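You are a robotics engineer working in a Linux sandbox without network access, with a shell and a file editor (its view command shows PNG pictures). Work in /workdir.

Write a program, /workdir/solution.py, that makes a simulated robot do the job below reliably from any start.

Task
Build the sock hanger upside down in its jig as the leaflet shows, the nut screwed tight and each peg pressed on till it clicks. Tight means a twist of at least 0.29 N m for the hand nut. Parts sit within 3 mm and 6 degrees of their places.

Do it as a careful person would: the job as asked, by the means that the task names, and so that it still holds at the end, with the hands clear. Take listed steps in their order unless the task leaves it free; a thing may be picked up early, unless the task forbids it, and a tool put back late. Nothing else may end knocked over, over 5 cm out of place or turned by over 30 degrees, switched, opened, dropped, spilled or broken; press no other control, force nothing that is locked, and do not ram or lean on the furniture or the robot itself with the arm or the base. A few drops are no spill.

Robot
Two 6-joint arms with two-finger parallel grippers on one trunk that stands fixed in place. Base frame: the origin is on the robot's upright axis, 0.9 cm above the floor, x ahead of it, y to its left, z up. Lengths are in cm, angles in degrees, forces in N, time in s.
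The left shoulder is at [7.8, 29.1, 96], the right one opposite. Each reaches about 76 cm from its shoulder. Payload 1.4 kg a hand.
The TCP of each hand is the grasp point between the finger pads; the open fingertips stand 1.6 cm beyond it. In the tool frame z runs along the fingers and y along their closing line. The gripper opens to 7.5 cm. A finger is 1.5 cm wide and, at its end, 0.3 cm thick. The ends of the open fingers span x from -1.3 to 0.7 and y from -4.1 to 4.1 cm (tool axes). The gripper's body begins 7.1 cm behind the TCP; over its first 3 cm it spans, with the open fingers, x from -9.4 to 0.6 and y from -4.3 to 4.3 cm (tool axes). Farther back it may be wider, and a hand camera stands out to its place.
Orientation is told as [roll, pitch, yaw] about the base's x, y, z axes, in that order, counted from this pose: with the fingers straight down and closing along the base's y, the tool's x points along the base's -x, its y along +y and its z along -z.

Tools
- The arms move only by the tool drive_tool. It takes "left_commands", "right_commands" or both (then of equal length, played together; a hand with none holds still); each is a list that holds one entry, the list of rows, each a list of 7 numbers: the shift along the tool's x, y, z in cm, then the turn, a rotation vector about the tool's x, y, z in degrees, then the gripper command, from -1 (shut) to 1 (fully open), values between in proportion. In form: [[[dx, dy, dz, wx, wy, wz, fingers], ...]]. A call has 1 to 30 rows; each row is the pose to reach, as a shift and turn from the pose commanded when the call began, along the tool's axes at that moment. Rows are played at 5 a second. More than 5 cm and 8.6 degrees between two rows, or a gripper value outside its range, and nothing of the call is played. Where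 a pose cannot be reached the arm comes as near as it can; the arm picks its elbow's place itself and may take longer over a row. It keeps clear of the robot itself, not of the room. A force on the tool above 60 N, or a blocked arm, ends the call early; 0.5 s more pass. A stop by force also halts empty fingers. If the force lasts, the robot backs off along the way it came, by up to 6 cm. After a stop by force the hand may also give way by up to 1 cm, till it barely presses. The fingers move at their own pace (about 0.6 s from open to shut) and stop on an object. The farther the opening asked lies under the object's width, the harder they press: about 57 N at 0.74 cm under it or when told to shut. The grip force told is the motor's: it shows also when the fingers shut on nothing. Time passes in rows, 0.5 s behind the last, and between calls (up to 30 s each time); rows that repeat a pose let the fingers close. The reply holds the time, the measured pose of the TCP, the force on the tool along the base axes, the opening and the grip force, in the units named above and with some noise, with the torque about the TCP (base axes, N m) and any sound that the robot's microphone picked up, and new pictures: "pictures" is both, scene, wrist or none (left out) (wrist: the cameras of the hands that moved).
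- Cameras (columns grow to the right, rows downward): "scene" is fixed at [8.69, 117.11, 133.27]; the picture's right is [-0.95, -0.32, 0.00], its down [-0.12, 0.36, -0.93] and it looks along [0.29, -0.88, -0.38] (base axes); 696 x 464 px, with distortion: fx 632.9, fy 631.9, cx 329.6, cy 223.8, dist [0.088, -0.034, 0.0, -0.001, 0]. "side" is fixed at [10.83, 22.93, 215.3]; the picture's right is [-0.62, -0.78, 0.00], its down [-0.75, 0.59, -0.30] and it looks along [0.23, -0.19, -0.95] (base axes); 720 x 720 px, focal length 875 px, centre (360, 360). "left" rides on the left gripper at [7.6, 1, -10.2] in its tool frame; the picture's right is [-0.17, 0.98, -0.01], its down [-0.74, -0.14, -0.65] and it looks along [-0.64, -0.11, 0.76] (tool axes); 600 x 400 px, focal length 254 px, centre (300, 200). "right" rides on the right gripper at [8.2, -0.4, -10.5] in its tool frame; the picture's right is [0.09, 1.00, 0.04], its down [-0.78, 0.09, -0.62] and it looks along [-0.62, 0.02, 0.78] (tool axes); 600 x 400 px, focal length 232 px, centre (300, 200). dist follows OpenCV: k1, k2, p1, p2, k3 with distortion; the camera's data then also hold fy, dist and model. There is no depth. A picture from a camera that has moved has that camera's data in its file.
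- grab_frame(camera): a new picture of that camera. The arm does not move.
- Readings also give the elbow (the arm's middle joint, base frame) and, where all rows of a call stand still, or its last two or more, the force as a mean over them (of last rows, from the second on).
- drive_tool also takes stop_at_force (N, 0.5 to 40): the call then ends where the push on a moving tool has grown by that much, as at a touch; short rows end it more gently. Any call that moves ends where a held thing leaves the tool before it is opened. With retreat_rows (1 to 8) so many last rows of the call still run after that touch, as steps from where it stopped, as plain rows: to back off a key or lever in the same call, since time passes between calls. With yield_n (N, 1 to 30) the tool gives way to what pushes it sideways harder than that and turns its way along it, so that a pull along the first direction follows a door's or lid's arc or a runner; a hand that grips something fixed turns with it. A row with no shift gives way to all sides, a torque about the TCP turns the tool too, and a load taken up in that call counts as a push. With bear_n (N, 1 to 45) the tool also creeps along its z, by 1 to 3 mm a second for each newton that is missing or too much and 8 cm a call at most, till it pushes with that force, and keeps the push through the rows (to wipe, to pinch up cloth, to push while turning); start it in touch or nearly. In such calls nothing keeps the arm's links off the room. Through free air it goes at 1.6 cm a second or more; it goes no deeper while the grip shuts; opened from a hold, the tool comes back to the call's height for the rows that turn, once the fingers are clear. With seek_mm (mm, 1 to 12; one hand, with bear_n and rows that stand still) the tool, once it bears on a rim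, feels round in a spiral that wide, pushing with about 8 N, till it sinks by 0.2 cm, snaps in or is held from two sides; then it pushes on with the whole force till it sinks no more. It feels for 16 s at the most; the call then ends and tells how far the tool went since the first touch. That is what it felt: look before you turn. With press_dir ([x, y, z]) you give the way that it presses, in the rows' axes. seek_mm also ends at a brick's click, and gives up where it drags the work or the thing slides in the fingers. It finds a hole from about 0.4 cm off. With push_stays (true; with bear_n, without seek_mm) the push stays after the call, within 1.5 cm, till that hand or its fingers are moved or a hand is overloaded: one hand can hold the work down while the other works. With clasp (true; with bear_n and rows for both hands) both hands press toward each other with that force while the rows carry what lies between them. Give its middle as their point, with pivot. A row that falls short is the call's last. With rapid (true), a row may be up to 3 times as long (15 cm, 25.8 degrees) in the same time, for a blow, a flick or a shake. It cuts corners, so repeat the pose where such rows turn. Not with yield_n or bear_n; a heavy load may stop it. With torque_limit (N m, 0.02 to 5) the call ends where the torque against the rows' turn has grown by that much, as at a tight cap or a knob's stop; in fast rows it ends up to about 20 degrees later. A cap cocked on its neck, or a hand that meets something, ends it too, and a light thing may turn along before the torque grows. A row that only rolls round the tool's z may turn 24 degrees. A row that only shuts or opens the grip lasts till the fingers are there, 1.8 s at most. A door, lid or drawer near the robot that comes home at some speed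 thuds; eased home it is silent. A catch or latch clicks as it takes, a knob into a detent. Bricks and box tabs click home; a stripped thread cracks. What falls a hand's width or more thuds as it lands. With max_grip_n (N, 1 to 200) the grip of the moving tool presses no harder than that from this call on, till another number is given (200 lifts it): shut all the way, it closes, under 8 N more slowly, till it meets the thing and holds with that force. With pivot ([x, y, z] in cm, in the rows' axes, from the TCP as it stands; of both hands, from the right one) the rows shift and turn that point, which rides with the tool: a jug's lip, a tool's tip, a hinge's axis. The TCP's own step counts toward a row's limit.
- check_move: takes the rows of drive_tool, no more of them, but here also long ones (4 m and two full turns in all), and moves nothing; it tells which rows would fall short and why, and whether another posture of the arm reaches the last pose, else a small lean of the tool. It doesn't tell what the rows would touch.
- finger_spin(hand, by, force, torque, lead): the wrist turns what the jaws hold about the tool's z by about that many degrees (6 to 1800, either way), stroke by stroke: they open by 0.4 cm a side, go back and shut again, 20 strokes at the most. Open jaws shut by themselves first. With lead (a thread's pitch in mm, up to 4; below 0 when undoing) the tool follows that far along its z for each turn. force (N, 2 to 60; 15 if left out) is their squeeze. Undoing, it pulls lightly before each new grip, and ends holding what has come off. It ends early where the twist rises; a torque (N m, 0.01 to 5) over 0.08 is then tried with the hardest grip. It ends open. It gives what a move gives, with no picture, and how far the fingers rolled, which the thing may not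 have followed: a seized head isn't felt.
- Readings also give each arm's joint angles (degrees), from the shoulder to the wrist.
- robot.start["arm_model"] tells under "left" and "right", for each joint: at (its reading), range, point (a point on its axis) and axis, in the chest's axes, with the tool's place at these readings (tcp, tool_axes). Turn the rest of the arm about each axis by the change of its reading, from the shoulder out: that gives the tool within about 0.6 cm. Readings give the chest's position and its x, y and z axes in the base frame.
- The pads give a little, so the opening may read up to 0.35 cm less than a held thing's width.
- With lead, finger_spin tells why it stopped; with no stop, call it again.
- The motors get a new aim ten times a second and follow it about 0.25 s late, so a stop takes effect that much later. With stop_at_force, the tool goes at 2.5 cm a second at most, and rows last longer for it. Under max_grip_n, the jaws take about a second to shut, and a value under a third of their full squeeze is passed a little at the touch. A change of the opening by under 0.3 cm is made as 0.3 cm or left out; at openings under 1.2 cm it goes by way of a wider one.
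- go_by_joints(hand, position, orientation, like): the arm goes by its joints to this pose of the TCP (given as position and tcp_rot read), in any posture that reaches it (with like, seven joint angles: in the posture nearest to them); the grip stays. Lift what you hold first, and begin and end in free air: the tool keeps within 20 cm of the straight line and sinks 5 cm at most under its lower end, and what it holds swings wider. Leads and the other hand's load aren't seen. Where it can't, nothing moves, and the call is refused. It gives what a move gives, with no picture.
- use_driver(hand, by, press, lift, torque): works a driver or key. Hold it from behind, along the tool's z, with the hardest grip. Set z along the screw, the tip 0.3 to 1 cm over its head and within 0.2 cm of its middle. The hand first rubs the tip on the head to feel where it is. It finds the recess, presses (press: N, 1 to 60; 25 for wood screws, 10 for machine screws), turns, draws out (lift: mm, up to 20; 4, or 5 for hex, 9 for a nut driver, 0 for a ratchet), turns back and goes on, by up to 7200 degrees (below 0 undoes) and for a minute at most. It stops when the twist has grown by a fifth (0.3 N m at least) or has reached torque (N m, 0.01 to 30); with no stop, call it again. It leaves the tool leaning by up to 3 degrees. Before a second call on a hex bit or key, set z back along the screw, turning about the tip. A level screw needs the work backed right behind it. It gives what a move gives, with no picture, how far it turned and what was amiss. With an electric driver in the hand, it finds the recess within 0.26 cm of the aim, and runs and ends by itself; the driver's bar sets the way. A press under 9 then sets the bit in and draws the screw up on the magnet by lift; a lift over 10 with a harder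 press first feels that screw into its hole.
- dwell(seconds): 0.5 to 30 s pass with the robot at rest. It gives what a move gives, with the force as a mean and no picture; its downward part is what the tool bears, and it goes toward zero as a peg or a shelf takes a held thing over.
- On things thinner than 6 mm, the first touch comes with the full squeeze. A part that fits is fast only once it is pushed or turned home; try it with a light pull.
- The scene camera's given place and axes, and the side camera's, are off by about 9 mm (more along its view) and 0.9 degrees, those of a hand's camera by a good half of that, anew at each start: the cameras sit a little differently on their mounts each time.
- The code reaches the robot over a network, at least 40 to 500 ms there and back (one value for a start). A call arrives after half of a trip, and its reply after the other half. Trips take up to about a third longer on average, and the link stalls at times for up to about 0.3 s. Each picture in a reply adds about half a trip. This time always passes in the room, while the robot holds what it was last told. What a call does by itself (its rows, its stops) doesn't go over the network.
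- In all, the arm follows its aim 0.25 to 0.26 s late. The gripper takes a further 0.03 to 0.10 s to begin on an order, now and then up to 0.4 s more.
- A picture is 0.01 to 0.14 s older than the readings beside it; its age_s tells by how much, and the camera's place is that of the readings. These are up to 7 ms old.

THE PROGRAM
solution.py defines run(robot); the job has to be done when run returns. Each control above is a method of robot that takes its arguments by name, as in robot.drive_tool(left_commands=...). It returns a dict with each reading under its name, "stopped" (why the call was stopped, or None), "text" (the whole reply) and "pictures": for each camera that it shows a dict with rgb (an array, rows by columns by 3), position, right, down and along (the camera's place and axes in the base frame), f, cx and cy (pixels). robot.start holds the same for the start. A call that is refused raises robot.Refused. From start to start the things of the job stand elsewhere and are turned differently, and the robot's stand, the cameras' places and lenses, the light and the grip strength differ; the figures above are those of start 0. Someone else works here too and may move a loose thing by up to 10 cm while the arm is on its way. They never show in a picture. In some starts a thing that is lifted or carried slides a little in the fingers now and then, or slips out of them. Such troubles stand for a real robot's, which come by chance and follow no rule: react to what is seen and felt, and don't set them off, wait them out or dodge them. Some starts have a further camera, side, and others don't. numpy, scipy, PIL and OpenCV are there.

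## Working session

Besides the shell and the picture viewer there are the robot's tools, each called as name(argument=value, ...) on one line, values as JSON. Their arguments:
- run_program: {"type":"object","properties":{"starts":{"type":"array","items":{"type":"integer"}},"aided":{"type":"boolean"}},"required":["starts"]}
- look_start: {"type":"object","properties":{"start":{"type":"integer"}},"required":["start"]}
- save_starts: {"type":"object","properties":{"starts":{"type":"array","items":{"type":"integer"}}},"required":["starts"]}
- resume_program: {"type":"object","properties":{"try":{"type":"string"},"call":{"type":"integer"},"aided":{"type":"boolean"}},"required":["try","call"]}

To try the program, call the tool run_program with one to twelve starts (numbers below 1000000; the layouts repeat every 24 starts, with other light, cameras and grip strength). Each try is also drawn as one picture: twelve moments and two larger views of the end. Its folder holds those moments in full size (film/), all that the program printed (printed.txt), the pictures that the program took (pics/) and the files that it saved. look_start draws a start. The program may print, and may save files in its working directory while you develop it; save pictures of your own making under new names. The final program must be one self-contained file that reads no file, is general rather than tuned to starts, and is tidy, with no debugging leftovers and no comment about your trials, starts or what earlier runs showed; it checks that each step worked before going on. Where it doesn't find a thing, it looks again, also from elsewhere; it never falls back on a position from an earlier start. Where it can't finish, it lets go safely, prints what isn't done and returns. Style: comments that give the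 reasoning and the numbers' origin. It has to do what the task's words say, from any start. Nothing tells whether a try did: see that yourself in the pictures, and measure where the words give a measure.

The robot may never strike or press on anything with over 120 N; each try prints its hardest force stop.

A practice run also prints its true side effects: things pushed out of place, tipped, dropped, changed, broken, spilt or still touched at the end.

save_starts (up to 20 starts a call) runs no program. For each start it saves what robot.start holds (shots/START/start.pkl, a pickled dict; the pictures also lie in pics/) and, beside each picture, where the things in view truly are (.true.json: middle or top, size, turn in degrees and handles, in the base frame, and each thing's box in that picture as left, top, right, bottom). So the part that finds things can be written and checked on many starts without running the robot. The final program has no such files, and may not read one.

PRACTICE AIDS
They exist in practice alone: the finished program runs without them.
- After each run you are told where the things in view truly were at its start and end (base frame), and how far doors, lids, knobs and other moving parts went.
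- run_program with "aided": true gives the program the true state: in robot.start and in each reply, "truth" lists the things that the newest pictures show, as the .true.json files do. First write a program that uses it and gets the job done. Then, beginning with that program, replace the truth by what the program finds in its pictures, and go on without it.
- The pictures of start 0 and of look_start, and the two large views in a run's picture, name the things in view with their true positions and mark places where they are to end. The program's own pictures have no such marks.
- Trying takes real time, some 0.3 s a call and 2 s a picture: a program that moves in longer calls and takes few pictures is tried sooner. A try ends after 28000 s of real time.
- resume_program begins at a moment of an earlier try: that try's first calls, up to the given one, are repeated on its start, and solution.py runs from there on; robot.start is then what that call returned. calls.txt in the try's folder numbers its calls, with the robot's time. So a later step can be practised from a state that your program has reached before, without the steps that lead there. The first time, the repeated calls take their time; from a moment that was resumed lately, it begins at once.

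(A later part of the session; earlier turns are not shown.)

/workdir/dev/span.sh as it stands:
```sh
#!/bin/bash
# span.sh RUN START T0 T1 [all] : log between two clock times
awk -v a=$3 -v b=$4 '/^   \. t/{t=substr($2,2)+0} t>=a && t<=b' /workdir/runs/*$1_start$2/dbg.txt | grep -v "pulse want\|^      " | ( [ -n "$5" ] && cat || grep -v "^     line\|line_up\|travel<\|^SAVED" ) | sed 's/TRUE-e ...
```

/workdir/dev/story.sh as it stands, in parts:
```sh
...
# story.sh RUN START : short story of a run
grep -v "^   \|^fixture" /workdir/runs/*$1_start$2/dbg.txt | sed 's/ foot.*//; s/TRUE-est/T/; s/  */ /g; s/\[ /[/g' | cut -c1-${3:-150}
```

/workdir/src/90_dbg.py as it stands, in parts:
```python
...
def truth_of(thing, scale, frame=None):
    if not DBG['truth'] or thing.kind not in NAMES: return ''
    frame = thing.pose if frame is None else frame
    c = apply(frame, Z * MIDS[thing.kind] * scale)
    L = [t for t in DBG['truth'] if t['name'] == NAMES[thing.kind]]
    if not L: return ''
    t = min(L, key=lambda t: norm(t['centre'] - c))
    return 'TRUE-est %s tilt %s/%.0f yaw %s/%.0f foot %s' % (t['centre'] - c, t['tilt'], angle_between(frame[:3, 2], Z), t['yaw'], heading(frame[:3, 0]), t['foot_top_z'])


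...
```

```bash
cd /workdir && cat src/50_cell.py
```

```text
# ---------------------------------------------------------------------------
# The workplace: what stands where, keeping that up to date, and moving in it
# ---------------------------------------------------------------------------

PARTS = ("arm", "disc", "nut", "peg")
CLASH = 100.0  # costs from here on mean too little room


def crowding(room):
    """The cost of passing a thing with this share of the wanted room."""
    return CLASH * (1.4 - room) if room < 0.4 else max(0.0, 1 / room**2 - 0.25)


class Workplace:
    def __init__(self, robot):
        self.estimator = Estimator()
        self.things = self.estimator.things
        self.hands = [Hand(robot, side, self.estimator) for side in ("left", "right")]
        self.shelf = Thing("shelf", SHELF, "dark", pose(), scales=False)
        self.jig = self.hub = None

    @property
    def scale(self):
        return self.estimator.scale

    @property
    def table(self):
        return self.jig.position[2]

    def middle(self, thing):
        return apply(thing.pose, thing.shape.middle * self.scale)

    def cloud(self, part):
        return apply(part.pose, CLOUDS[part.kind] * self.scale)

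    def other(self, hand):
        return self.hands[hand is self.hands[0]]

    def screens(self):
        """All that can hide a thing from a camera."""
        return self.things + [self.shelf] + [piece for hand in self.hands for piece in (hand.fingers, hand.palm)]

    def fit(self, hand, picture, thing, slack=np.zeros((6, 6)), guess=()):
        fit = self.estimator.fit(hand.model, picture, thing, self.screens(), slack, guess)
        log_fit(hand, picture, fit)  #DBG
        return fit

    def track(self, hand, picture, thing, scatter=3, support=0.6):
        """Fit a known thing and believe the fit if it is sound; tells whether it was."""
        fit = self.fit(hand, picture, thing)
        sound = fit.support > support and fit.outline > (50 if fit.shown > 0.2 else 140) and fit.surprise < 6
        if sound:
            self.estimator.believe(hand.model, fit, scatter)
        return sound

    def look(self, hand, things):
        picture = hand.picture()
        return [self.track(hand, picture, thing) for thing in things]

    def calibrate(self, hand):
        """Find a camera's place on its bracket from the fingers, seen wide open and nearly shut."""
        picture = hand.picture()
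        fits = [self.fit(hand, picture, hand.fingers, guess=picture.pose[:3, 2] * depth) for depth in np.arange(-1.5, 1.6, 0.5)]
        best = max(fits, key=lambda fit: fit.support)
        if best.support > 0.6:  # weak evidence first: it only brings the guess near enough for the filter to be linear
            self.estimator.believe(hand.model, best, 30)
        self.track(hand, picture, hand.fingers)
        hand.grip(2.0, picture=True)
        self.look(hand, [hand.fingers])

    def cost_at(self, hand, links, gap, obstacles, load=None, margin=0.0):
        """How tight a posture is among the obstacles; load is a part and its pose in the tool."""
        tool, points, room = hand.points(links, gap)
        if load is not None:
            cloud = apply(tool @ load[1], CLOUDS[load[0].kind] * self.scale)
            points, room = np.vstack([points, cloud]), np.append(room, np.full(len(cloud), 0.4))
        cost = crowding(((points[:, 2] - self.table - margin) / room).min())
        for thing in obstacles:
            size = self.scale if thing.scales else 1.0
            extra = margin + {"leaflet": 1.5, "shelf": 2.3, "berth": 10.0}.get(thing.kind, 0.0)  # these are known less well
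            local = apply(inverse(thing.pose), points) / size
            near = norm(local - thing.shape.middle) < thing.shape.radius + 2 * room + extra
            if near.any():
                gaps = thing.shape.distances(local[near], 4 + extra) * size - extra
                loose = thing.kind in PARTS and not thing.mounted
                # A loose part may be brushed, though not trodden on.
                cost += min(crowding((gaps / room[near]).min()), 7 - 40 * min(gaps.min(), 0) if loose else math.inf)
        return cost

    def obstacles(self, hand, but=None):
        return [thing for thing in self.things if thing.holder is None and thing is not but] + [
            self.shelf, self.other(hand).berth]

    def route(self, hand, goal, gap):
        """A path of joint angles from where the hand is to the goal, as low as is clear of everything; and how tight it is."""
        obstacles, start = self.obstacles(hand), hand.model.links
        inside = np.array([JOINT_MIN + 5, JOINT_MAX - 5]) + start - hand.model.joints

        def cost(links, margin=0.0):
            return self.cost_at(hand, links, gap, obstacles, hand.load, margin)

        def climb(links, height, drift):
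            """Joint angles along a straight line up to a height above the table."""
            tool = chain(hand.side, links)[0]
            shift = turn(Z * links[0]) @ (*drift, max(0, self.table + height - tool[2, 3]))
            shares = np.linspace(0, 1, math.ceil(norm(shift) / 3.5) + 1)[1:]
            return [links] + [np.clip(solve_joints(hand.side, nudged(tool, shift * share)), *inside) for share in shares]

        ends = max(cost(start), cost(goal))
        least, path = 1.3 * CLASH, None
        for drift, height in itertools.product(((0, 0), (-5, 0), (5, 0), (0, 5), (0, -5)), (0, 9, 13, 16, 19, 23, 27)):
            up, down = climb(start, height, drift), climb(goal, height, drift)[::-1]
            count = int((np.abs(down[0] - up[-1]) / (2, 2, 3, 4, 5, 8)).max()) + 2
            # At speed the hand strays from its path by up to 2 cm. Out of a tight place it has to get; into one, it needn't.
            checks = itertools.chain((cost(links, 2.0 if count > 4 else 0.7) for links in np.linspace(up[-1], down[0], count)),
                                     (weight * (cost(links) - ends) for weight, way in ((1, up), (2, down[::-1]))
                                      for a, b in zip(way, way[1:]) for links in np.linspace(a, b, 4)[1:]))
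            worst = 0.0
            for value in checks:
                worst = max(worst, value)
                if worst >= least:
                    break
            else:
                least, path = worst, up[1:] + down
                if worst < 0.01:
                    break
        if path is None:
            raise Setback(f"no clear way for the {hand.side} arm")
        return path or [goal], least

    def travel(self, hand, goal, opening=None, picture=False):
        """Take a hand to these joint angles, after the other one has made room."""
        other = self.other(hand)
        if goal is not hand.park and not other.parked:
            self.travel(other, other.park)
        if goal is not hand.park:
            other.rest()
        hand.resync()
        path, tightness = self.route(hand, goal, hand.gap if opening is None else max(opening, hand.gap))
        hand.follow(path, opening=opening, picture=picture, pace=0.4 if tightness > 1 else 1.0)
        if norm((chain(hand.side, hand.model.links)[0] - chain(hand.side, goal)[0])[:3, 3]) > 1.5: dbg("  ARRIVED off by", (chain(hand.side, hand.model.links)[0] - chain(hand.side, goal)[0])[:3, 3], "tight %.1f" % tightness)  #DBG
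        if np.abs(hand.aim - hand.model.joints).max() > 5.5:  # friction alone holds a joint back by up to 3.5 degrees
            raise Setback(f"the {hand.side} arm was held up")
```

```bash
cd /workdir && awk '/^   \. t/{t=substr($2,2)+0} t>=328 && t<=375' runs/044_start30/dbg.txt | grep -v "pulse want\|review\|prove" | sed 's/TRUE-est/T/g; s/  */ /g; s/\[ /[/g' | cut -c1-190 | grep -v " peg \| jig \| hub \| board " | tail -28; grep -c ARRIVED runs/04[24]_*/dbg.txt; grep ARRIVED runs/04[24]_*/dbg.txt | cut -c1-100 | head -40
```

```text
 . t345.8 r grip<shut<pick [53.99 -16.89 77.2 ] lag [-0.4 1.3 0.9 -1.5 0.6 0.2] F [-1.4, 0.6, 2.8] gap 1.03 
 . t347.2 r move<pick [53.87 -16.88 80.79] lag [-0.1 -1.8 -1.6 1.3 0.1 0.1] F [-0.9, 0.3, -3.7] gap 1.03 
 v231 arm teal sup 0.25 out 282 shown 0.48 sur 1.5 [0.08 -0.04 -0.03 1.27 -2.12 -0.49 -0. ]
 v231 arm teal sup 0.02 out 278 shown 0.48 sur 0.9 [-0.02 -0.18 -0.08 2.76 -0.8 -0.91 -0. ]
 v231 arm teal sup 0.05 out 278 shown 0.49 sur 1.3 [-0.08 -0.31 -0.4 1.53 -0.9 -0.65 -0. ]
 v231 arm teal sup 0.25 out 282 shown 0.48 sur 1.5 [0.08 -0.04 -0.03 1.27 -2.12 -0.49 -0. ]
SETBACK the arm sits oddly in the fingers
 . t348.5 r relax<recover<persist [53.99 -16.86 80.85] lag [-0.2 -0.7 0.3 -0.2 0.1 0. ] F [4.1, 0.2, 0.2] gap 1.03 
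 . t350.1 r move<recover [53.94 -16.85 84.2 ] lag [-0.1 -2.3 -1.2 1.3 -0. 0.2] F [1.4, 0.0, -4.7] gap 1.03 
 . t355.6 r travel<lay_down [52.22 -18.75 90.44] lag [0.5 -1.1 0.5 -0.6 -1.3 -1.5] F [5.1, 0.6, 0.5] gap 1.03 
 . t359.3 r travel<lay_down [56.64 -21.52 92.42] lag [0.3 -0.1 -0.5 -0.1 -1.5 -2. ] F [0.5, -0.1, -1.0] gap 1.03 
 . t362.1 r travel<lay_down [60.8 -19.7 80.84] lag [0.4 4. -1.9 -4.6 -0.5 -0.2] F [-11.6, -4.6, 7.5] gap 1.03 
 ARRIVED off by [-0.75 -0.63 1.64] tight 0.0
 . t364.5 r move<lay_down [60.75 -19.49 80.67] lag [0.3 7.1 -0.6 -8. -0.8 -0.3] F [2.7, 2.0, 18.7] gap 1.03 
 . t366.6 r move<settle [60.8 -19.52 80.71] lag [0.1 6.9 -0.3 -8. 1.5 1.1] F [-16.6, -6.9, 18.2] gap 1.03 
 . t367.8 r relax<let_go<lay_down [61.14 -19.67 81.52] lag [0.3 0.6 0.1 -0.1 0.1 0.1] F [-9.7, -4.2, 0.4] gap 1.03 
 . t369.2 r grip<let_go<lay_down [61.14 -19.66 81.53] lag [0.2 0.6 0.1 -0.1 0.1 0.1] F [-11.7, -5.0, 1.0] gap 2.33 
 . t370.6 r move<let_go [60.51 -19.89 84.91] lag [0. -2.3 0.6 0.8 -0. 0. ] F [8.4, 4.3, -3.3] gap 2.33 
 v233 disc orange sup 0.94 out 46 shown 0.50 sur 1.9 [0.67 -0.07 0.06 0.29 0.14 0.15 -0. ]
 v233 disc orange sup 0.97 out 46 shown 0.50 sur 0.1 [0.01 0.01 -0. 0.01 0.06 0.07 -0. ]
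 v233 arm teal sup 0.98 out 313 shown 0.92 sur 0.5 [0. 0. 0. -0.31 -0.17 -0.09 -0. ]
 UNSEEN after laying T [7.32 3.57 0.16] tilt 0/0 yaw 90.0/120 foot [74.4, 76.4]
 . t373.1 r grip<lay_down<recover [59.92 -19.89 84.85] lag [-0.1 -1.4 -1.3 0.7 -0. 0. ] F [15.6, 7.9, -0.5] gap 7.5 
 v234 disc orange sup 0.97 out 54 shown 0.57 sur 0.8 [-0.13 -0.17 -0.05 -0.17 0.2 0.05 0. ]
 v234 arm teal sup 0.96 out 307 shown 0.90 sur 0.7 [-0.03 -0.01 -0.03 0.06 -0.1 -0. -0. ]
 laid False T [7.32 3.57 0.16] tilt 0/0 yaw 90.0/120 foot [74.4, 76.4]
CLEAR? teal [70.14 -20.24 74.25] None None
RAKE? teal [70.13 -20.24 74.26] [('l', 3.0, array([-5.3, -9.1]), 2), ('r', -4.8, array([-8.6, 0. ]), None)]
runs/042_start0/dbg.txt:0
runs/042_start12/dbg.txt:0
runs/042_start15/dbg.txt:0
runs/042_start17/dbg.txt:0
runs/042_start18/dbg.txt:0
runs/042_start19/dbg.txt:0
runs/044_start25/dbg.txt:0
runs/044_start27/dbg.txt:1
runs/044_start28/dbg.txt:0
runs/044_start30/dbg.txt:3
runs/044_start32/dbg.txt:0
runs/044_start33/dbg.txt:0
runs/044_start34/dbg.txt:0
runs/044_start35/dbg.txt:0
runs/044_start27/dbg.txt:  ARRIVED off by [-0.12 -0.59  1.39] tight 0.0
runs/044_start30/dbg.txt:  ARRIVED off by [-3.11 -0.79  2.5 ] tight 0.0
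runs/044_start30/dbg.txt:  ARRIVED off by [-0.75 -0.63  1.64] tight 0.0
runs/044_start30/dbg.txt:  ARRIVED off by [ 0.68 -0.13  2.32] tight 0.0
```

```bash
cd /workdir && for s in 25 27 28 32 33 34 35; do echo "== $s"; python dev/brief.py 044 $s | awk -F'|' 'length($2)>22 || /!/ || /RAKE/' | cut -c1-190; done
```

```text
== 25
1313 v370  blue r x2.9 y0 t-24 s0/0 (34,-54) c1.8 seat |hlUUCCCC !the peg did not stay on its seat
== 27
1511 v430  red r x2.9 y0 t-12 s0/0 (31,-35) c1.2 seat | !the fingers do not get around the peg
== 28
== 32
  75 v198  RAKE? teal [73.72 -7.36 73.64] [('l', 1.2, array([5.2, 9.1]), 2), ('r' |
  75 v198  teal r x3.6 y0 t-32 s20/0 (53,6) c9.0 relay | !the arm sits oddly in the fingers
 110 v203  RAKE? teal [73.88 -7.41 73.51] [('l', 1.5, array([5.2, 9.1]), 2), ('r' |
 127 v206  RAKE? teal [73.9 -7.38 73.49] [('r', -4.9, array([-1.8, 10.3]), None)] |
 162 v210  RAKE? teal [70.54 -4.41 73.22] [('r', -4.1, array([-6.6, 5.5]), None)] |
 197 v214  RAKE? teal [70.84 -1.24 73.22] [('r', -5.7, array([-1.5, 8.5]), None)] | !the arm sits oddly in the fingers
 236 v220  RAKE? teal [70.84 -1.23 73.22] [('l', -4.2, array([-1.8, 10.3]), 2), ( |
 264 v223  RAKE? teal [70.85 -1.23 73.23] [('l', -5.7, array([-1.8, 10.3]), None) |
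 304 v231  RAKE? teal [72.31 4.12 73.25] [('l', -3.5, array([-1.8, 10.3]), None)] |
 338 v238  RAKE? teal [74.45 9.15 73.26] [('l', -3.8, array([-8. , -6.7]), None)] |T
1628 v438  blue r x2.9 y0 t-12 s0/0 (42,-23) c1.6 seat |hls-Uhhls-Uhhls-Uhhls(16)C
== 33
 237 v237  teal l x-2.4 y0 t0 s0/0 (30,29) c1.4 seat |h !the arm sits oddly in the fingers
== 34
 116 v204  RAKE? yellow [59.62 5.68 75.26] [('l', -4.4, array([-4.3, 7.4]), 2)] |
 137 v207  RAKE? yellow [59.62 5.68 75.27] [('l', -5.7, array([-4.3, 7.4]), None) |
 166 v211  RAKE? yellow [57.18 10.7 75.26] [('l', -5.4, array([-4.3, 7.4]), None) |T
 226 v221  yellow r x2.9 y180 t-12 s0/0 (45,-11) c14.2 relay | !the peg is not where it was
1419 v395  blue r x2.9 y0 t44 s0/0 (59,-12) c11.6 relay | !the right arm stopped: stopped in row 3 (right hand): the forc
1542 v418  blue r x2.9 y0 t-24 s-30/15 (63,-28) c11.6 seat |hlspCCC !the peg did not stay on its seat
1603 v431  blue r x2.9 y180 t44 s0/0 (42,-4) c10.9 seat | !the peg is not where it was
1614 v432  blue l x2.9 y0 t-12 s0/0 (42,-4) c10.7 seat | !the peg is not where it was
== 35
```

```bash
cd /workdir && cat src/55_find.py
```

```text
# ---------------------------------------------------------------------------
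# Finding things. Colours, seen from above, say roughly where a thing may lie;
# only a fit of its edges makes it count as found.
# ---------------------------------------------------------------------------

KIT = {"teal": ("arm", 4), "orange": ("disc", 1), "dark": ("nut", 1),
       "yellow": ("peg", 4), "blue": ("peg", 4), "red": ("peg", 1)}
# How a part rests on a level top, with its middle over the origin. A peg's jaws hang 3 degrees below its socket.
RESTS = {"arm": pose(), "disc": pose(), "nut": pose(), "peg": pose((-PEG_LENGTH / 2, 0, PEG_RADIUS + 0.07), turn(Y * 93))}


def footprint(points, yaw, cell, rim):
    """A template of the points' hull, seen from above: it adds up to 1 inside, and to -1 on a rim around it."""
    half = int((norm(points[:, :2]).max() + rim) / cell) + 2
    inside = np.zeros((2 * half + 1,) * 2, np.uint8)
    cells = (points @ turn(Z * yaw).T)[:, :2] / cell + half
    cv2.fillConvexPoly(inside, cv2.convexHull(np.int32(cells * 8)), 1, shift=3)
    around = (ndimage.distance_transform_edt(inside == 0) <= rim / cell) & (inside == 0)
    return np.float32(inside / inside.sum() - around / max(around.sum(), 1))


def level_grid(middle, reach, cell):
    steps = np.arange(-reach, reach + cell / 2, cell)
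    return np.stack([*np.meshgrid(steps + middle[0], steps + middle[1]), np.zeros((len(steps),) * 2)], -1)


def seen_from_above(picture, image, points):
    """An image's values at a grid of points in the room; 0 outside the picture."""
    pixels, depth = picture.project(points)
    return cv2.remap(np.float32(image), np.float32(pixels), None, cv2.INTER_LINEAR) * (depth > 2)


def best_places(scores, grid, yaws, count, apart):
    """The highest peaks of a stack of score maps, one for each yaw: score, position and yaw."""
    top = scores.max(0)
    for _ in range(count):
        at = np.unravel_index(top.argmax(), top.shape)
        yield top[at], grid[at], yaws[scores[(slice(None), *at)].argmax()]
        top[norm(grid - grid[at]) < apart] = -np.inf


def leaflet_layers():
    """The leaflet shows as print higher up, and as paper that is paler than the table before and beside it."""
    def strip(z, y0, y1, ahead=0.0):
        x = z * math.tan(LEAFLET_LEAN * RAD) + ahead
        return box(x - 0.7, x + 0.7, y0, y1, z, z)[0]

    layers = [("print", strip(z, -20, 20), 0, 1) for z in (11, 16, 21)]
    for sign in (1, -1):
        layers.append(("white", strip(0, -21, 21, 1.4 * sign), 0, 2 * sign))
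        layers += [("white", strip(4, end * (21 - 0.5 * sign), end * (21 - 4 * sign)), 0, 0.6 * sign) for end in (1, -1)]
    return layers


class Finder(Workplace):
    def __init__(self, robot):
        super().__init__(robot)
        self.ground, self.eyes, self.last_seen, self.glimpses = None, [], {}, {}

    def recall(self, hand, picture):
        """Put an arm's model back to where a picture was taken."""
        self.estimator.arm_moved(hand.model, picture.joints)
        picture.pose = hand.model.camera

    def find_fixture(self, views, kind, material, layers, period, table):
        """Search all pictures at once. A layer is (material, points of a level outline, width of its rim, weight)."""
        grid, yaws = level_grid((45, 0), 80, 1.0), np.arange(0, period, 5)
        scores = np.zeros((len(yaws), *grid.shape[:2]))
        clear = [~(picture.hidden | picture.mask(self.things + [self.shelf], self.scale, 3)) for _, picture in views]
        votes = {look: [(2 * likeness(picture.rgb, look) - 1) * free for (_, picture), free in zip(views, clear)]
                 for look in {layer[0] for layer in layers}}
        for look, points, rim, weight in layers:
            level = grid + Z * (table + points[0, 2])
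            total, count = (sum(seen_from_above(picture, image, level) for (_, picture), image in zip(views, images))
                            for images in (votes[look], clear))
            evidence = np.float32(total / (count + 1))
            scores += [weight * cv2.filter2D(evidence, -1, footprint(points, yaw, 1.0, rim)) for yaw in yaws]
        if kind == "leaflet":  # it faces the robot and can't stand in the jig
            scores[np.abs(angle_gap(yaws[:, None, None], np.arctan2(grid[..., 1], grid[..., 0]) / RAD)) > 45] = -np.inf
            scores[:, norm((grid - self.jig.position)[..., :2]) < 18] = -np.inf
        found = []
        for _, position, yaw in best_places(scores, grid, yaws, 3, 5):
            thing = Thing(kind, SHAPES[kind], material, pose(position + Z * table, turn(Z * yaw)), scales=kind != "leaflet")
            slack = doubt((1.3, 1.3, 1.0 if kind == "jig" else 0.02), (0.05, 5 if kind == "leaflet" else 0.05, 3), turn(Z * yaw))
            worth = []
            for hand, picture in views:
                self.recall(hand, picture)
                fit = self.fit(hand, picture, thing, slack)
                worth.append(fit.support**2 * fit.outline)
            found.append((sum(worth), thing, worth))
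        _, thing, worth = max(found, key=lambda entry: entry[0])
        dbg("fixture", kind, [(round(f[0]), f[1].position, round(heading(f[1].pose[:3, 0]))) for f in found])  #DBG
        self.estimator.put(thing, slack, self.jig)
        # Weak evidence first, while the arms' errors are large; the leaflet's print is easily taken for its edge.
        for scatter, index in itertools.product((200, 60 if kind == "leaflet" else 15), np.argsort(worth)[::-1]):
            self.recall(*views[index])
            thing.trust += self.track(*views[index], thing, scatter, 0.45)
        if not thing.trust and kind != "leaflet":  # an unsure leaflet is still worth keeping clear of
            self.estimator.forget(thing)
            return None
        return thing

    def find_fixtures(self, views):
        """Find the jig with its hub, the pin board and the leaflet."""
        plate, top = SHAPES["jig"].corners[0][4:], circle(4, DECK)
        self.jig = self.find_fixture(views, "jig", "wood", [("wood", plate, 4, 1), ("white", top, 0, 0.5)], 90, TABLE_GUESS)
        if self.jig is None:
            raise Setback("the jig is not in sight")
        self.hub = Thing("hub", SHAPES["hub"], "white", self.jig.pose @ pose(Z * DECK * self.scale))
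        self.hub.mounted = True
        self.estimator.put(self.hub, doubt((0.08, 0.08, 0.03), (0.1, 0.1, 0.8)), self.jig)
        self.find_fixture(views, "board", "wood", [("wood", SHAPES["board"].corners[0][4:], 3, 1)], 90, self.table)
        self.find_fixture(views, "leaflet", "white", leaflet_layers(), 360, self.table)

    def heights(self, points, kinds=("jig", "board"), but=None):
        """The height above the table of what lies under each point, up to a part's thickness above the plates."""
        levels = np.arange(0.1, 2.6, 0.2) * self.scale
        probes = (points[:, None] * (1, 1, 0) + np.outer(self.table + levels, Z)).reshape(-1, 3)
        filled = np.zeros(len(probes), bool)
        for thing in self.things:
            if thing is not but and thing.holder is None and thing.kind in kinds:
                filled |= thing.shape.distances(apply(inverse(thing.pose), probes) / self.scale, 0.1) < 0
        return (filled.reshape(len(points), -1) * (levels + 0.1 * self.scale)).max(1)

    def resting(self, kind, position, yaw, but=None):
        """The pose of a part that lies there with its middle lowest, and its doubt, which is larger near a step."""
        frame = pose((*position[:2], self.table), turn(Z * yaw))
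        rest = pose(RESTS[kind][:3, 3] * self.scale, RESTS[kind][:3, :3])
        cloud = apply(rest, CLOUDS[kind] * self.scale)
        even = np.ptp(self.heights(apply(frame, cloud * (1.05, 1.2, 1)), ("jig", "board", *PARTS), but)) < 0.1
        lift, tilt = (0.03, 0.5) if even else (0.2, 3 if kind == "arm" else 7)
        spin = (12, max(tilt, 2), 7) if kind == "peg" else (tilt, tilt, 5)
        along = np.linspace(cloud[:, 0].min(), cloud[:, 0].max(), 21)
        under = np.minimum(self.heights(apply(frame, np.outer(along, X))), PLATE * self.scale)
        slopes = np.linspace(-0.3, 0.3, 31)
        middles = (under - np.outer(slopes, along)).max(1)
        propped = pose(Z * middles.min(), turn(-Y * math.atan(slopes[middles.argmin()]) / RAD))
        return frame @ propped @ rest, doubt((0.35, 0.35, lift), spin, frame[:3, :3])

    def other_ways(self, part):
        """Poses that look much like a part's own: the same way round, and end for end."""
        ends = [part.pose]
        if part.kind in ("arm", "peg"):
            middle = Z * PEG_LENGTH / 2 * self.scale if part.kind == "peg" else 0 * Z
            along = part.pose[:3, 2 if part.kind == "peg" else 0]
            aside = unit(np.cross(Z, along))
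            flip = turn(180 * np.cross(along, aside)) @ turn(aside * 6 * (part.kind == "peg"))
            ends.append(nudged(part.pose @ pose(middle), 0, turn_of(flip)) @ pose(-middle))
        return [[end @ pose(axes=turn(Z * roll)) for roll in ((0, 90) if part.kind == "peg" else (0,))] for end in ends]

    def try_ways(self, hand, picture, part, slack):
        """The best fit for each way round of a part."""
        others = [thing for thing in self.screens() if thing is not part]
        fits = []
        for frames in self.other_ways(part):
            twins = [Thing(part.kind, part.shape, part.material, frame) for frame in frames]
            for twin in twins:
                twin.tints = part.tints
            fits.append(max((self.estimator.fit(hand.model, picture, twin, others, slack) for twin in twins),
                            key=lambda fit: fit.merit))
        return fits

    def review(self, hand, picture, part):
        """Check a loose part against a picture: is it still there, and which way round? Tells whether it was seen."""
        middle = self.middle(part)
        if not picture.contains(middle):
            return False
        sharpness = min(picture.focal[0] / norm(middle - picture.pose[:3, 3]) / 10, 1.5)**2  # 1 at 10 pixels a cm
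        fits = self.try_ways(hand, picture, part, doubt((0.2, 0.2, 0.1), 5 if part.kind == "peg" else 2))
        weight = sharpness * min(fit.shown for fit in fits)**2
        support = max(fit.support for fit in fits)
        part.trust = min(part.trust + weight * np.interp(support, (0.35, 0.6, 0.8), (-3, 0, 1)), 2)
        dbg("      review", part.material, middle, "w %.2f" % weight, [(round(f.support, 2), round(f.merit, 2)) for f in fits], "trust %.1f bias %.2f" % (part.trust, part.bias))  #DBG
        if part.trust < 0:
            self.lose(part)
        if support < 0.6:
            return False
        part.bias = min(part.bias + weight * (fits[0].merit - fits[-1].merit), 0.3)
        best = fits[0] if part.bias >= 0 else fits[-1]
        if not np.allclose(best.start, part.pose) and (part.bias < 0 or weight > 0.4):
            self.enter(part, best.start)
        part.bias = abs(part.bias)
        self.estimator.loosen(part, doubt((0.05, 0.05, 0.01), 0.5))
        if self.track(hand, picture, part):
            return True
        self.enter(part, best.pose)  # it has been pushed a little
        return self.track(hand, picture, part)

    def lose(self, part):
        self.last_seen[part.material] = self.glimpses[part.material] = self.middle(part)
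        self.estimator.forget(part)

    def enter(self, part, frame):
        middle = apply(frame, part.shape.middle * self.scale)
        part.frame = frame
        yaw = heading(frame[:3, 2 if part.kind == "peg" else 0])
        self.estimator.put(part, self.resting(part.kind, middle, yaw, part)[1], self.jig)

    def discover(self, hand, picture, material):
        """Enter the parts of one colour that a picture shows and that aren't known yet."""
        kind = KIT[material][0]
        outline = apply(RESTS[kind], CLOUDS[kind]) * self.scale
        height = self.table + outline[:, 2].mean()
        like = likeness(picture.rgb, material)
        if material in ("yellow", "orange", "red"):  # on and near wood, only what is more vivid than the wood counts
            wood = self.jig.tints.get(hand.side, COLOURS["wood"][::2])
            hue, saturation, _ = hsv(picture.rgb)
            like *= ramp(np.abs(angle_gap(hue, wood[0])) / 50 + saturation - wood[1], 0.1, 0.25)
        blind = picture.hidden | picture.mask([self.shelf] + [t for t in self.things if t.kind == "leaflet"], self.scale, 3)
        known = picture.mask([thing for thing in self.things if thing.kind in PARTS], self.scale, 2)
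        count, labels, boxes, centres = cv2.connectedComponentsWithStats(np.uint8((like > 0.5) & ~blind & ~known))
        area = cv2.contourArea(cv2.convexHull(np.float32(outline[:, :2])))
        yaws = np.arange(0, 180, {"arm": 6, "peg": 12}.get(kind, 180))
        for label in range(1, count):
            centre = picture.on_level(centres[label], height)
            reach = norm(centre - picture.pose[:3, 3])
            share = boxes[label, cv2.CC_STAT_AREA] * (picture.project(centre)[1] / picture.focal[0])**2 / area
            if not 0.2 < share < 8 or reach > 55:
                continue
            grid = level_grid(centre, 2 * SHAPES[kind].radius + 3, 0.25)
            level = grid + Z * (height + min(self.heights(centre[None])[0], PLATE))
            blob = cv2.dilate(np.uint8(labels == label), np.ones((5, 5), np.uint8)) * like
            for _ in range(1 + int(share)):
                plan = seen_from_above(picture, blob * ~known, level)
                scores = np.array([cv2.filter2D(plan, -1, footprint(outline, yaw, 0.25, 0.5)) for yaw in yaws])
                places = [place for place in best_places(scores, grid, yaws, 2, 1.0) if place[0] > 0.2]
                part = next(filter(None, (self.prove(hand, picture, material, *place[1:]) for place in places)), None)
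                if part is None:
                    break
                known |= picture.mask([part], self.scale, 2)

    def prove(self, hand, picture, material, position, yaw):
        """Enter a part that is thought to lie there, if its edges bear that out."""
        kind = KIT[material][0]
        frame, slack = self.resting(kind, position, yaw)
        fit = max(self.try_ways(hand, picture, Thing(kind, SHAPES[kind], material, frame), slack), key=lambda fit: fit.merit)
        middle = apply(fit.pose, SHAPES[kind].middle * self.scale)
        dbg("      prove", material, middle, "sup %.2f shown %.2f out %.0f sur %.1f" % (fit.support, fit.shown, fit.outline, fit.surprise))  #DBG
        taken = any(thing.shape.distances(apply(inverse(thing.pose), middle[None]) / self.scale, 1)[0] < 0.25
                    for thing in self.things if thing.kind in PARTS)
        if taken:
            return None
        # Where it has been glimpsed before, less of it needs to show: a part close behind the jig's block never shows whole.
        least = 0.35 if norm(middle - self.glimpses.get(material, 0)) < 3 and fit.support > 0.8 else 0.6
        if fit.support < 0.72 or fit.shown < least or fit.surprise > 5:
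            if fit.support > 0.6:
                self.glimpses[material] = middle
            return None
        part = fit.thing
        self.estimator.put(part, slack, self.jig)
        self.estimator.believe(hand.model, fit, 3)
        self.review(hand, picture, part)
        return part

    def scan(self, hand, picture):
        """Bring everything that a picture shows up to date; gives the loose parts that were seen again."""
        for thing in self.things:
            if thing.kind in ("jig", "board"):
                self.track(hand, picture, thing)
        seen = [part for part in self.loose() if self.review(hand, picture, part)]
        for material, (_, count) in KIT.items():
            if sum(t.material == material and (t.mounted or t in seen or t.holder is not None) for t in self.things) < count:
                self.discover(hand, picture, material)
        return seen

    def loose(self, material=None):
        return [thing for thing in self.things if thing.kind in PARTS and not thing.mounted
                and thing.holder is None and material in (None, thing.material)]

    def in_sight(self, eye, points):
        """Which points no fixture and no mounted part hides from an eye."""
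        free = np.ones(len(points), bool)
        for thing in self.things + [self.shelf]:
            if thing.mounted or thing.kind not in PARTS:
                into, size = inverse(thing.pose), self.scale if thing.scales else 1.0
                free &= ~thing.shape.hides(apply(into, eye) / size, apply(into, points) / size)
        return free

    def inspect(self, target):
        """Take a close picture of a place, from another side than the last times; gives the hand and the picture."""
        options = []
        around = target + circle(2.2, 0.3, sides=8)
        for hand, swivel, tilt, reach in itertools.product(self.hands, (0, -35, 35, -75, 75, -90, 90), (-15, 0, 15, 30), (20, 25, 32)):
            outward, camera = heading(target - MOUNT[hand.side]), hand.model.camera_on_tool
            axes = tool_axes(outward + swivel, tilt)
            # The place is to show a little above the picture's middle, clear of the fingers.
            eye = target - axes @ camera[:3, :3] @ turn(X * 18) @ Z * reach
            if abs(swivel) == 90:  # with the place at the picture's side, the tool can lean, and the camera gets farther out
                axes = turn(-30 * turn(Z * outward)[:, 1]) @ axes
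            links = hand.model.links_for(pose(eye - axes @ camera[:3, 3], axes))
            if joint_room(hand.model.joints_for(links)) > 1:
                cost = reach / 8 + abs(swivel) / 80 + abs(tilt) / 40 + 8 * np.mean(~self.in_sight(eye, around))
                cost += sum(3 * ramp(norm(eye - old), 12, 0) for old in self.eyes[-12:]) + 0.4 * hand.parked
                options.append((cost, hand, links, eye))
        for _, hand, links, eye in sorted(options, key=lambda option: option[0]):
            if self.cost_at(hand, links, hand.OPEN, self.obstacles(hand), hand.load, 1.5) < 0.5:
                self.eyes.append(eye)
                self.travel(hand, links, None if hand.held else hand.OPEN, picture=True)
                return hand, hand.picture()
        raise Setback("no camera can get near that place")

    def search(self, material, count):
        """Look over the table, beginning where such a part was glimpsed or last seen, till enough of them are known."""
        points = level_grid((45, 0), 80, 4).reshape(-1, 3) + Z * (self.table + 1.5)
        hull = cv2.convexHull(np.float32(self.ground))
        beyond = np.array([-cv2.pointPolygonTest(hull, (float(x), float(y)), True) for x, y, _ in points])
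        order = norm(points - self.last_seen.get(material, self.jig.position)) + 3 * np.maximum(beyond, 0)
        left = (beyond < 18) & (self.heights(points) < 2)
        looked = []
        for _ in range(30):
            if len(self.loose(material)) >= count or not left.any():
                break
            target = self.glimpses.get(material)
            if target is None or self.heights(target[None], PARTS)[0] or sum(norm(target - old) < 4 for old in looked) > 2:
                target = points[left][order[left].argmin()]
            looked.append(target)
            left &= norm(points - target) > 5
            with contextlib.suppress(Setback):
                hand, picture = self.inspect(target)
                self.scan(hand, picture)
                eye = picture.pose[:3, 3]
                shown = seen_from_above(picture, ~picture.hidden, points[None])[0] > 0.5
                whole = [self.in_sight(eye, points + shift) for shift in circle(1.5, 0, sides=3)]
                left &= ~(shown & picture.contains(points, 25) & np.all(whole, 0) & (norm(points - eye) < 34))

    def gather(self, material, count, enough=None):
        """Make sure of this many loose parts of a colour, or of enough to go on: where and which way round they lie."""
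        for _ in range(2):
            self.search(material, enough or count)
            for part, _ in itertools.product(self.loose(material), range(2)):
                if part in self.things and (part.trust < 1 or part.bias < {"arm": 0.04, "peg": 0.12}.get(part.kind, 0)):
                    with contextlib.suppress(Setback):
                        self.scan(*self.inspect(self.middle(part)))
            for part in sorted(self.loose(material), key=lambda part: -part.trust)[count:]:
                self.estimator.forget(part)  # more than the kit has

    def survey(self):
        """Calibrate the cameras, sweep them over the table from above the leaflet's height, and find everything."""
        views = []
        for hand in self.hands:
            self.calibrate(hand)
            hand.follow([hand.park], opening=hand.OPEN, picture=True)
            views.append((hand, hand.picture()))
        for hand in self.hands:
            for outward, *others in ((45, 8, -8, 82), (0, 15, -22, 77), (-45, 15, -22, 77), (-55, 0, 3, 84), (-10, 0, 3, 84)):
                hand.follow([np.array([outward * np.sign(hand.park[0]), *others, 0, 0])], picture=True)
                views.append((hand, hand.picture()))
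            hand.follow([hand.park])
        try:
            self.find_fixtures(views)
            for view in views:
                self.recall(*view)
                self.scan(*view)
        finally:
            for hand in self.hands:
                hand.read(hand.reply)
        self.mark_ground()
        return True

    def take_stock(self):
        for material, (_, count) in KIT.items():
            self.gather(material, count)
        self.mark_ground()
        dbg('STOCK', round(self.scale, 3), [(p.material, round(p.trust, 1), round(p.bias, 2)) for p in self.loose()]); checkpoint(self, 'stock')  #DBG
        return True

    def mark_ground(self):
        """The table is known to reach as far as things stand on it."""
        corners = [apply(thing.pose, thing.shape.corners[0] * self.scale) for thing in self.things if thing.trust >= 1]
        self.ground = np.vstack([points[points[:, 2] < self.table + 3, :2] for points in corners])
```

```bash
cd /workdir && for s in 32 33; do grep -B5 "SETBACK the arm sits" runs/044_start$s/dbg.txt | sed 's/TRUE-est/T/g; s/  */ /g; s/\[ /[/g' | cut -c1-150; done; dev/span.sh 044 25 1335 1400 | sed 's/lag \[[^]]*\]//' | head -40
```

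```text
 . t96.2 r move<pick [50.89 8.97 79.75] lag [-0.1 -1.5 -1.1 1.8 0.2 0. ] F [1.2, 1.0, -3.5] gap 1.39 
 v201 arm teal sup 0.37 out 336 shown 0.69 sur 0.7 [-0.01 -0.01 0.01 0.69 2.75 0.2 0. ]
 v201 arm teal sup 0.39 out 318 shown 0.65 sur 0.5 [0. -0.01 0.09 0.37 2.37 0.22 0. ]
 v201 arm teal sup 0.39 out 313 shown 0.63 sur 0.4 [0.04 -0.01 0.23 0.97 2.81 0.19 0. ]
 v201 arm teal sup 0.37 out 336 shown 0.69 sur 0.7 [-0.01 -0.01 0.01 0.69 2.75 0.2 0. ]
SETBACK the arm sits oddly in the fingers
--
 . t212.6 r travel<stroke [66.33 -3.39 85.71] lag [-0.5 1.6 0.4 -2.4 0.9 -0.6] F [0.4, 0.7, 2.8] gap 1.39 
 v215 arm teal sup 0.39 out 320 shown 0.58 sur 0.7 [-0.01 0.01 -0.01 -0.78 0.2 0.34 -0. ]
 v215 arm teal sup 0.39 out 320 shown 0.58 sur 0.7 [0. 0.04 -0.02 -0.99 0.24 0.25 -0. ]
 v215 arm teal sup 0.39 out 320 shown 0.58 sur 0.7 [0.01 0.05 -0.02 -1.12 0.28 0.22 -0. ]
 v215 arm teal sup 0.39 out 320 shown 0.58 sur 0.7 [-0.01 0.01 -0.01 -0.78 0.2 0.34 -0. ]
SETBACK the arm sits oddly in the fingers
 v245 arm teal sup 0.40 out 280 shown 0.72 sur 1.4 [0.03 0.02 0. 0.5 -0.35 0.26 0. ]
 v246 arm teal sup 0.39 out 289 shown 0.76 sur 1.3 [0.03 0.03 -0.04 1.89 -1.2 0.27 -0. ]
 v246 arm teal sup 0.38 out 287 shown 0.75 sur 1.0 [0.12 0.16 0.06 2.17 -1.45 0.26 0. ]
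 v246 arm teal sup 0.39 out 287 shown 0.76 sur 0.6 [0.03 0.02 -0.09 2.22 -1.61 0.24 -0. ]
 v246 arm teal sup 0.38 out 287 shown 0.75 sur 1.0 [0.12 0.16 0.06 2.17 -1.45 0.26 0. ]
SETBACK the arm sits oddly in the fingers
 . t1337.1 r move<landings [59.5 2.68 88.14]  F [1.0, 1.3, 3.3] gap 1.12 
 hover [0.05 0.16 1.82] T [0.44 -0.12 -0.24] tilt 0/1 foot [85.3, 91.0]
 . t1339.5 r land<landings<plug [59.49 2.49 87.43]  F [-8.1, -7.3, 3.5] gap 1.12 
 . t1341.5 r sink<push<landings [59.49 2.55 87.32]  F [-3.3, -2.5, 5.9] gap 1.12 
 land [0.16 0.04 0.96] want [0. 0. 0.96] T [0.4 -0.23 -0.06] tilt 0/1 foot [84.5, 90.2]
 . t1343.9 r sink<push<plug [59.44 2.66 87.08]  F [-3.9, -4.1, 11.2] gap 1.12 
 . t1345.3 r relax<clings<plug [59.58 2.52 87.5 ]  F [-7.1, -5.7, 0.1] gap 1.12 
 . t1346.2 r jog<lift<clings [59.62 2.49 87.61]  F [-0.8, -0.3, -5.0] gap 1.12 
 . t1347.0 r jog<clings<plug [59.23 2.95 87.57]  F [0.2, -3.6, -1.3] gap 1.12 
 pull [0.17 0.1 0.99] T [0.42 -0.33 -0.08] tilt 1/2 foot [84.5, 90.3] BASE TRUE-est [0.45 -0.18 -0.03] tilt 0/0 yaw 46.0/46 foot [82.4, 84.7]
 . t1348.2 r jog<clings<plug [59.01 3.12 87.48]  F [-5.0, -8.2, -1.5] gap 1.12 
 pull [0.01 0.24 1.08] T [0.44 -0.33 -0.08] tilt 2/3 foot [84.6, 90.4] BASE TRUE-est [0.48 -0.21 -0.03] tilt 0/0 yaw 46.0/47 foot [82.4, 84.7]
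 . t1349.5 r move<plug [59.14 3.08 87.44]  F [6.9, 8.7, -3.5] gap 1.12 
 . t1350.7 r click<plug<mount [58.44 3.06 86.31]  F [-5.5, -5.7, 7.6] gap 1.12 
 press 9 [-5.5, -5.7, 7.6] [-0.69 -0.02 -1.13] False
 . t1351.6 r click<plug<mount [58.45 3.07 86.33]  F [1.0, 0.6, 9.8] gap 1.12 
 press 10 [1.0, 0.6, 9.8] [-0.69 -0.01 -1.11] False
 . t1352.4 r click<plug<mount [58.42 3.04 86.25]  F [-4.0, -4.7, 10.5] gap 1.12 
 press 11 [-4.0, -4.7, 10.5] [-0.72 -0.04 -1.19] False
 . t1353.3 r click<plug<mount [58.38 3.04 86.21]  F [-3.1, -4.2, 10.4] gap 1.12 
 press 13 [-3.1, -4.2, 10.4] [-0.75 -0.04 -1.23] False
 . t1354.1 r click<plug<mount [58.34 3. 86.11]  F [-7.7, -8.9, 11.7] gap 1.12 
 press 14 [-7.7, -8.9, 11.7] [-0.8 -0.09 -1.33] False
 . t1355.0 r click<plug<mount [58.3 2.97 86.03]  F [-3.2, -3.0, 13.3] gap 1.12 
 press 16 [-3.2, -3.0, 13.3] [-0.83 -0.11 -1.41] False
 . t1355.8 r click<plug<mount [58.33 2.95 85.97]  F [-3.1, -3.3, 15.8] gap 1.12 
 press 18 [-3.1, -3.3, 15.8] [-0.81 -0.13 -1.47] False
 . t1356.6 r click<plug<mount [58.19 2.87 85.72]  F [0.8, 1.6, 17.5] gap 1.12 
 press 20 [0.8, 1.6, 17.5] [-0.94 -0.22 -1.72] False
 . t1357.5 r click<plug<mount [58.1 2.89 85.59]  F [0.5, -0.5, 19.8] gap 1.12 
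 press 22 [0.5, -0.5, 19.8] [-1.04 -0.19 -1.85] False
 . t1358.3 r click<plug<mount [58.1 2.83 85.51]  F [-1.2, -1.0, 22.5] gap 1.12 
 press 25 [-1.2, -1.0, 22.5] [-1.04 -0.26 -1.94] False
 . t1360.0 r relax<let_go<mount [58.58 2.92 86.51]  F [4.9, 4.8, 1.3] gap 1.12 
 . t1361.2 r grip<let_go<mount [58.53 2.91 86.46]  F [-1.6, -1.8, 0.3] gap 2.43 
 . t1362.7 r move<let_go [58.53 2.99 90.72]  F [-1.4, -0.7, -4.1] gap 2.43 
 CONFIRM 0.00/0.04 0.00/0.03 shift 0.22 T [-4.2 -5.6 -0.63] tilt 0/0 foot [83.7, 89.4]
 CONFIRM 0.00/0.00 0.00/0.00 shift 0.00 T [-4.28 -5.53 -0.7 ] tilt 0/0 foot [83.7, 89.4]
 CONFIRM 0.00/0.03 0.00/0.01 shift 0.81 T [-4.43 -5.36 -0.71] tilt 0/0 foot [83.7, 89.4]
 CONFIRM 0.00/0.05 0.00/0.02 shift 0.36 T [-4.43 -5.33 -0.7 ] tilt 0/0 foot [83.7, 89.4]
```

```bash
cd /workdir && dev/span.sh 044 34 1425 1452 | head -30;  echo; dev/span.sh 044 34 1570 1604 | grep -v "click<" | sed 's/lag \[[^]]*\]//' | head -40
```

```text
 . t1425.7 r move<settle [59.1 -10.24 77.91] lag [-0.4 1.8 0.3 -1.3 1.1 -0.8] F [-1.2, 1.1, 3.2] gap 2.84 
 . t1427.1 r move<pick [59.07 -10.17 76.37] lag [-0.2 1.6 1.1 -2. 1.1 -0.5] F [0.2, 1.1, 3.8] gap 2.84 
 at grasp err [0.03 0.01 0.07] T [0.37 -0.32 0.05] tilt 93/92 foot [74.4, 76.2]
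 . t1428.4 r grip<shut<pick [59.21 -10.02 76.23] lag [-0.2 1.5 0.5 -0.6 0.4 -0.5] F [-1.0, -0.1, 3.4] gap 1.04 
 . t1429.7 r move<pick [59.4 -9.94 80. ] lag [-0.1 -1.9 -1.4 1.8 0.1 -0.1] F [-1.6, 0.5, -3.3] gap 1.04 
 lifted gap 1.04 T [0.38 -0.19 0.03] tilt 92/91 foot [78.2, 80.0]
 . t1438.2 r move<lay_down [35.97 23.93 76.49] lag [-0.5 2.3 0.3 -1.9 -1.3 1.2] F [0.8, 2.7, -0.5] gap 1.02 stopped in row 3 (right hand): the force on the tool passed its limit at 60 N (the
SETBACK the right arm stopped: stopped in row 3 (right hand): the force on the tool passed its limit at 60 N (the readings are from after the stop); the commanded pose is now the measured on
 . t1439.1 r resync<relax<recover<persist [35.97 23.93 76.5 ] lag [-0. -0. 0.1 -0. 0. -0. ] F [0.8, 0.2, -1.0] gap 1.02 ['stops so far: 1, the hardest at 60 N']
 . t1440.0 r relax<recover<persist [36.04 23.92 76.51] lag [0. -0.3 -0.1 -0.2 -0.1 0. ] F [0.0, -1.3, 0.6] gap 1.02 ['stops so far: 1, the hardest at 60 N']
 . t1441.3 r move<recover [36.24 24.22 80.49] lag [0. -2. -1. 1.8 0. 0. ] F [-1.6, -0.8, -4.6] gap 1.02 ['stops so far: 1, the hardest at 60 N']
 . t1446.5 r move<lay_down [36.08 24.21 76.35] lag [-0.4 1.6 1.4 -2.3 1.2 -0.8] F [-0.5, 0.4, 2.9] gap 1.02 ['stops so far: 1, the hardest at 60 N']
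 . t1447.4 r relax<let_go<lay_down [36.17 24.38 76.51] lag [-0. -0.2 -0.2 0.3 -0. 0. ] F [-3.3, -4.2, -1.1] gap 1.02 ['stops so far: 1, the hardest at 60 N']
 . t1449.1 r grip<let_go<lay_down [36.15 24.42 76.54] lag [-0.1 -0.2 0. 0.2 -0. 0.1] F [-0.3, -0.6, 0.3] gap 2.32 ['stops so far: 1, the hardest at 60 N']
 . t1450.5 r move<let_go [36.27 24.66 80.55] lag [-0. -1.8 -1.2 1.8 0. -0. ] F [0.9, 0.5, -4.1] gap 2.32 ['stops so far: 1, the hardest at 60 N']
 laid True T [0.58 -0.28 0.03] tilt 93/93 foot [74.4, 76.2]
PICK peg blue left (2.85, -0.47, 0, -24) (0, 0) [36.37 22.2 75.39] cost 1.3 seat

 . t1570.3 r move<landings [40.81 -5.12 87.73]  F [-5.5, -4.0, 3.4] gap 1.04 ['stops so far: 1, the hardest at 60 N']
 hover [0.09 -0.05 1.5 ] T [0.66 0.08 0.22] tilt 8/1 foot [84.6, 90.0]
 . t1574.1 r land<landings<plug [40.75 -5.11 86.64]  F [-3.8, -1.4, 3.5] gap 1.04 ['stops so far: 1, the hardest at 60 N']
 . t1576.6 r sink<push<landings [40.79 -5.09 86.18]  F [0.5, 1.0, 4.3] gap 1.04 ['stops so far: 1, the hardest at 60 N']
 land [-0.03 0.19 0.11] want [0. 0. 0.88] T [0.73 0.09 0.13] tilt 8/1 foot [83.1, 88.5]
 . t1579.7 r sink<push<plug [40.72 -5.03 85.94]  F [-2.3, -1.4, 10.7] gap 1.02 ['stops so far: 1, the hardest at 60 N']
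 sink [0.07 0.28 0.09] T [0.67 0.12 0.17] tilt 9/1 foot [83.1, 88.5]
 press 9 [0.7, -0.7, 11.2] [-0.01 0. 0. ] False
 press 10 [0.3, 0.1, 9.8] [-0.09 -0.02 -0.17] False
 press 11 [0.5, 0.6, 10.7] [-0.09 -0.07 -0.22] False
 press 13 [-0.4, 0.1, 13.0] [-0.12 -0.08 -0.27] False
 press 14 [-1.7, 0.8, 13.0] [-0.13 -0.11 -0.32] False
 press 16 [-1.2, -0.7, 14.9] [-0.23 -0.11 -0.42] False
 press 18 [-1.1, -1.3, 16.2] [-0.38 -0.17 -0.6 ] False
 press 20 [-1.3, -0.8, 16.4] [-0.48 -0.24 -0.89] False
 press 22 [-0.1, 1.5, 18.1] [-0.55 -0.3 -1.12] False
 . t1589.6 r relax<plug<mount [40.8 -4.95 86.12]  F [-0.5, -1.3, 3.2] gap 1.02 ['stops so far: 1, the hardest at 60 N']
 pressed [0.09 0.3 0.1 ] T [0.65 0.1 0.17] tilt 9/1 foot [83.1, 88.5]
 . t1591.0 r relax<let_go<mount [40.85 -4.96 86.2 ]  F [-0.8, -1.1, -0.3] gap 1.02 ['stops so far: 1, the hardest at 60 N']
 . t1592.2 r grip<let_go<mount [40.85 -4.95 86.21]  F [-0.8, -0.1, -2.3] gap 2.32 ['stops so far: 1, the hardest at 60 N']
 . t1593.7 r move<let_go [40.96 -4.88 89.59]  F [0.0, -0.1, -5.9] gap 2.32 ['stops so far: 1, the hardest at 60 N']
 CONFIRM 0.58/0.90 0.48/0.75 shift 1.12 T [0.96 0.8 -0.35] tilt 0/0 foot [83.1, 88.4]
 CONFIRM 0.01/0.41 0.03/0.28 shift 0.78 T [0.96 0.8 -0.35] tilt 0/0 foot [83.1, 88.4]
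 CONFIRM 0.00/0.85 0.08/0.61 shift 1.16 T [0.95 0.81 -0.35] tilt 0/0 foot [83.1, 88.4]
SETBACK the peg did not stay on its seat
 . t1601.2 r relax<recover<persist [39.78 -5.79 95.45]  F [-6.6, -3.1, -3.5] gap 7.48 ['stops so far: 1, the hardest at 60 N']
 . t1602.3 r grip<recover<persist [39.78 -5.79 95.45]  F [-5.6, -3.3, -3.5] gap 7.48 ['stops so far: 1, the hardest at 60 N']
 . t1603.3 r move<recover [39.79 -5.78 95.41]  F [-4.5, -3.2, -2.4] gap 7.48 ['stops so far: 1, the hardest at 60 N']
PICK peg blue right (2.85, -0.47, 180, 44) (0, 0) [42.04 -3.81 83.33] cost 10.9 seat
```

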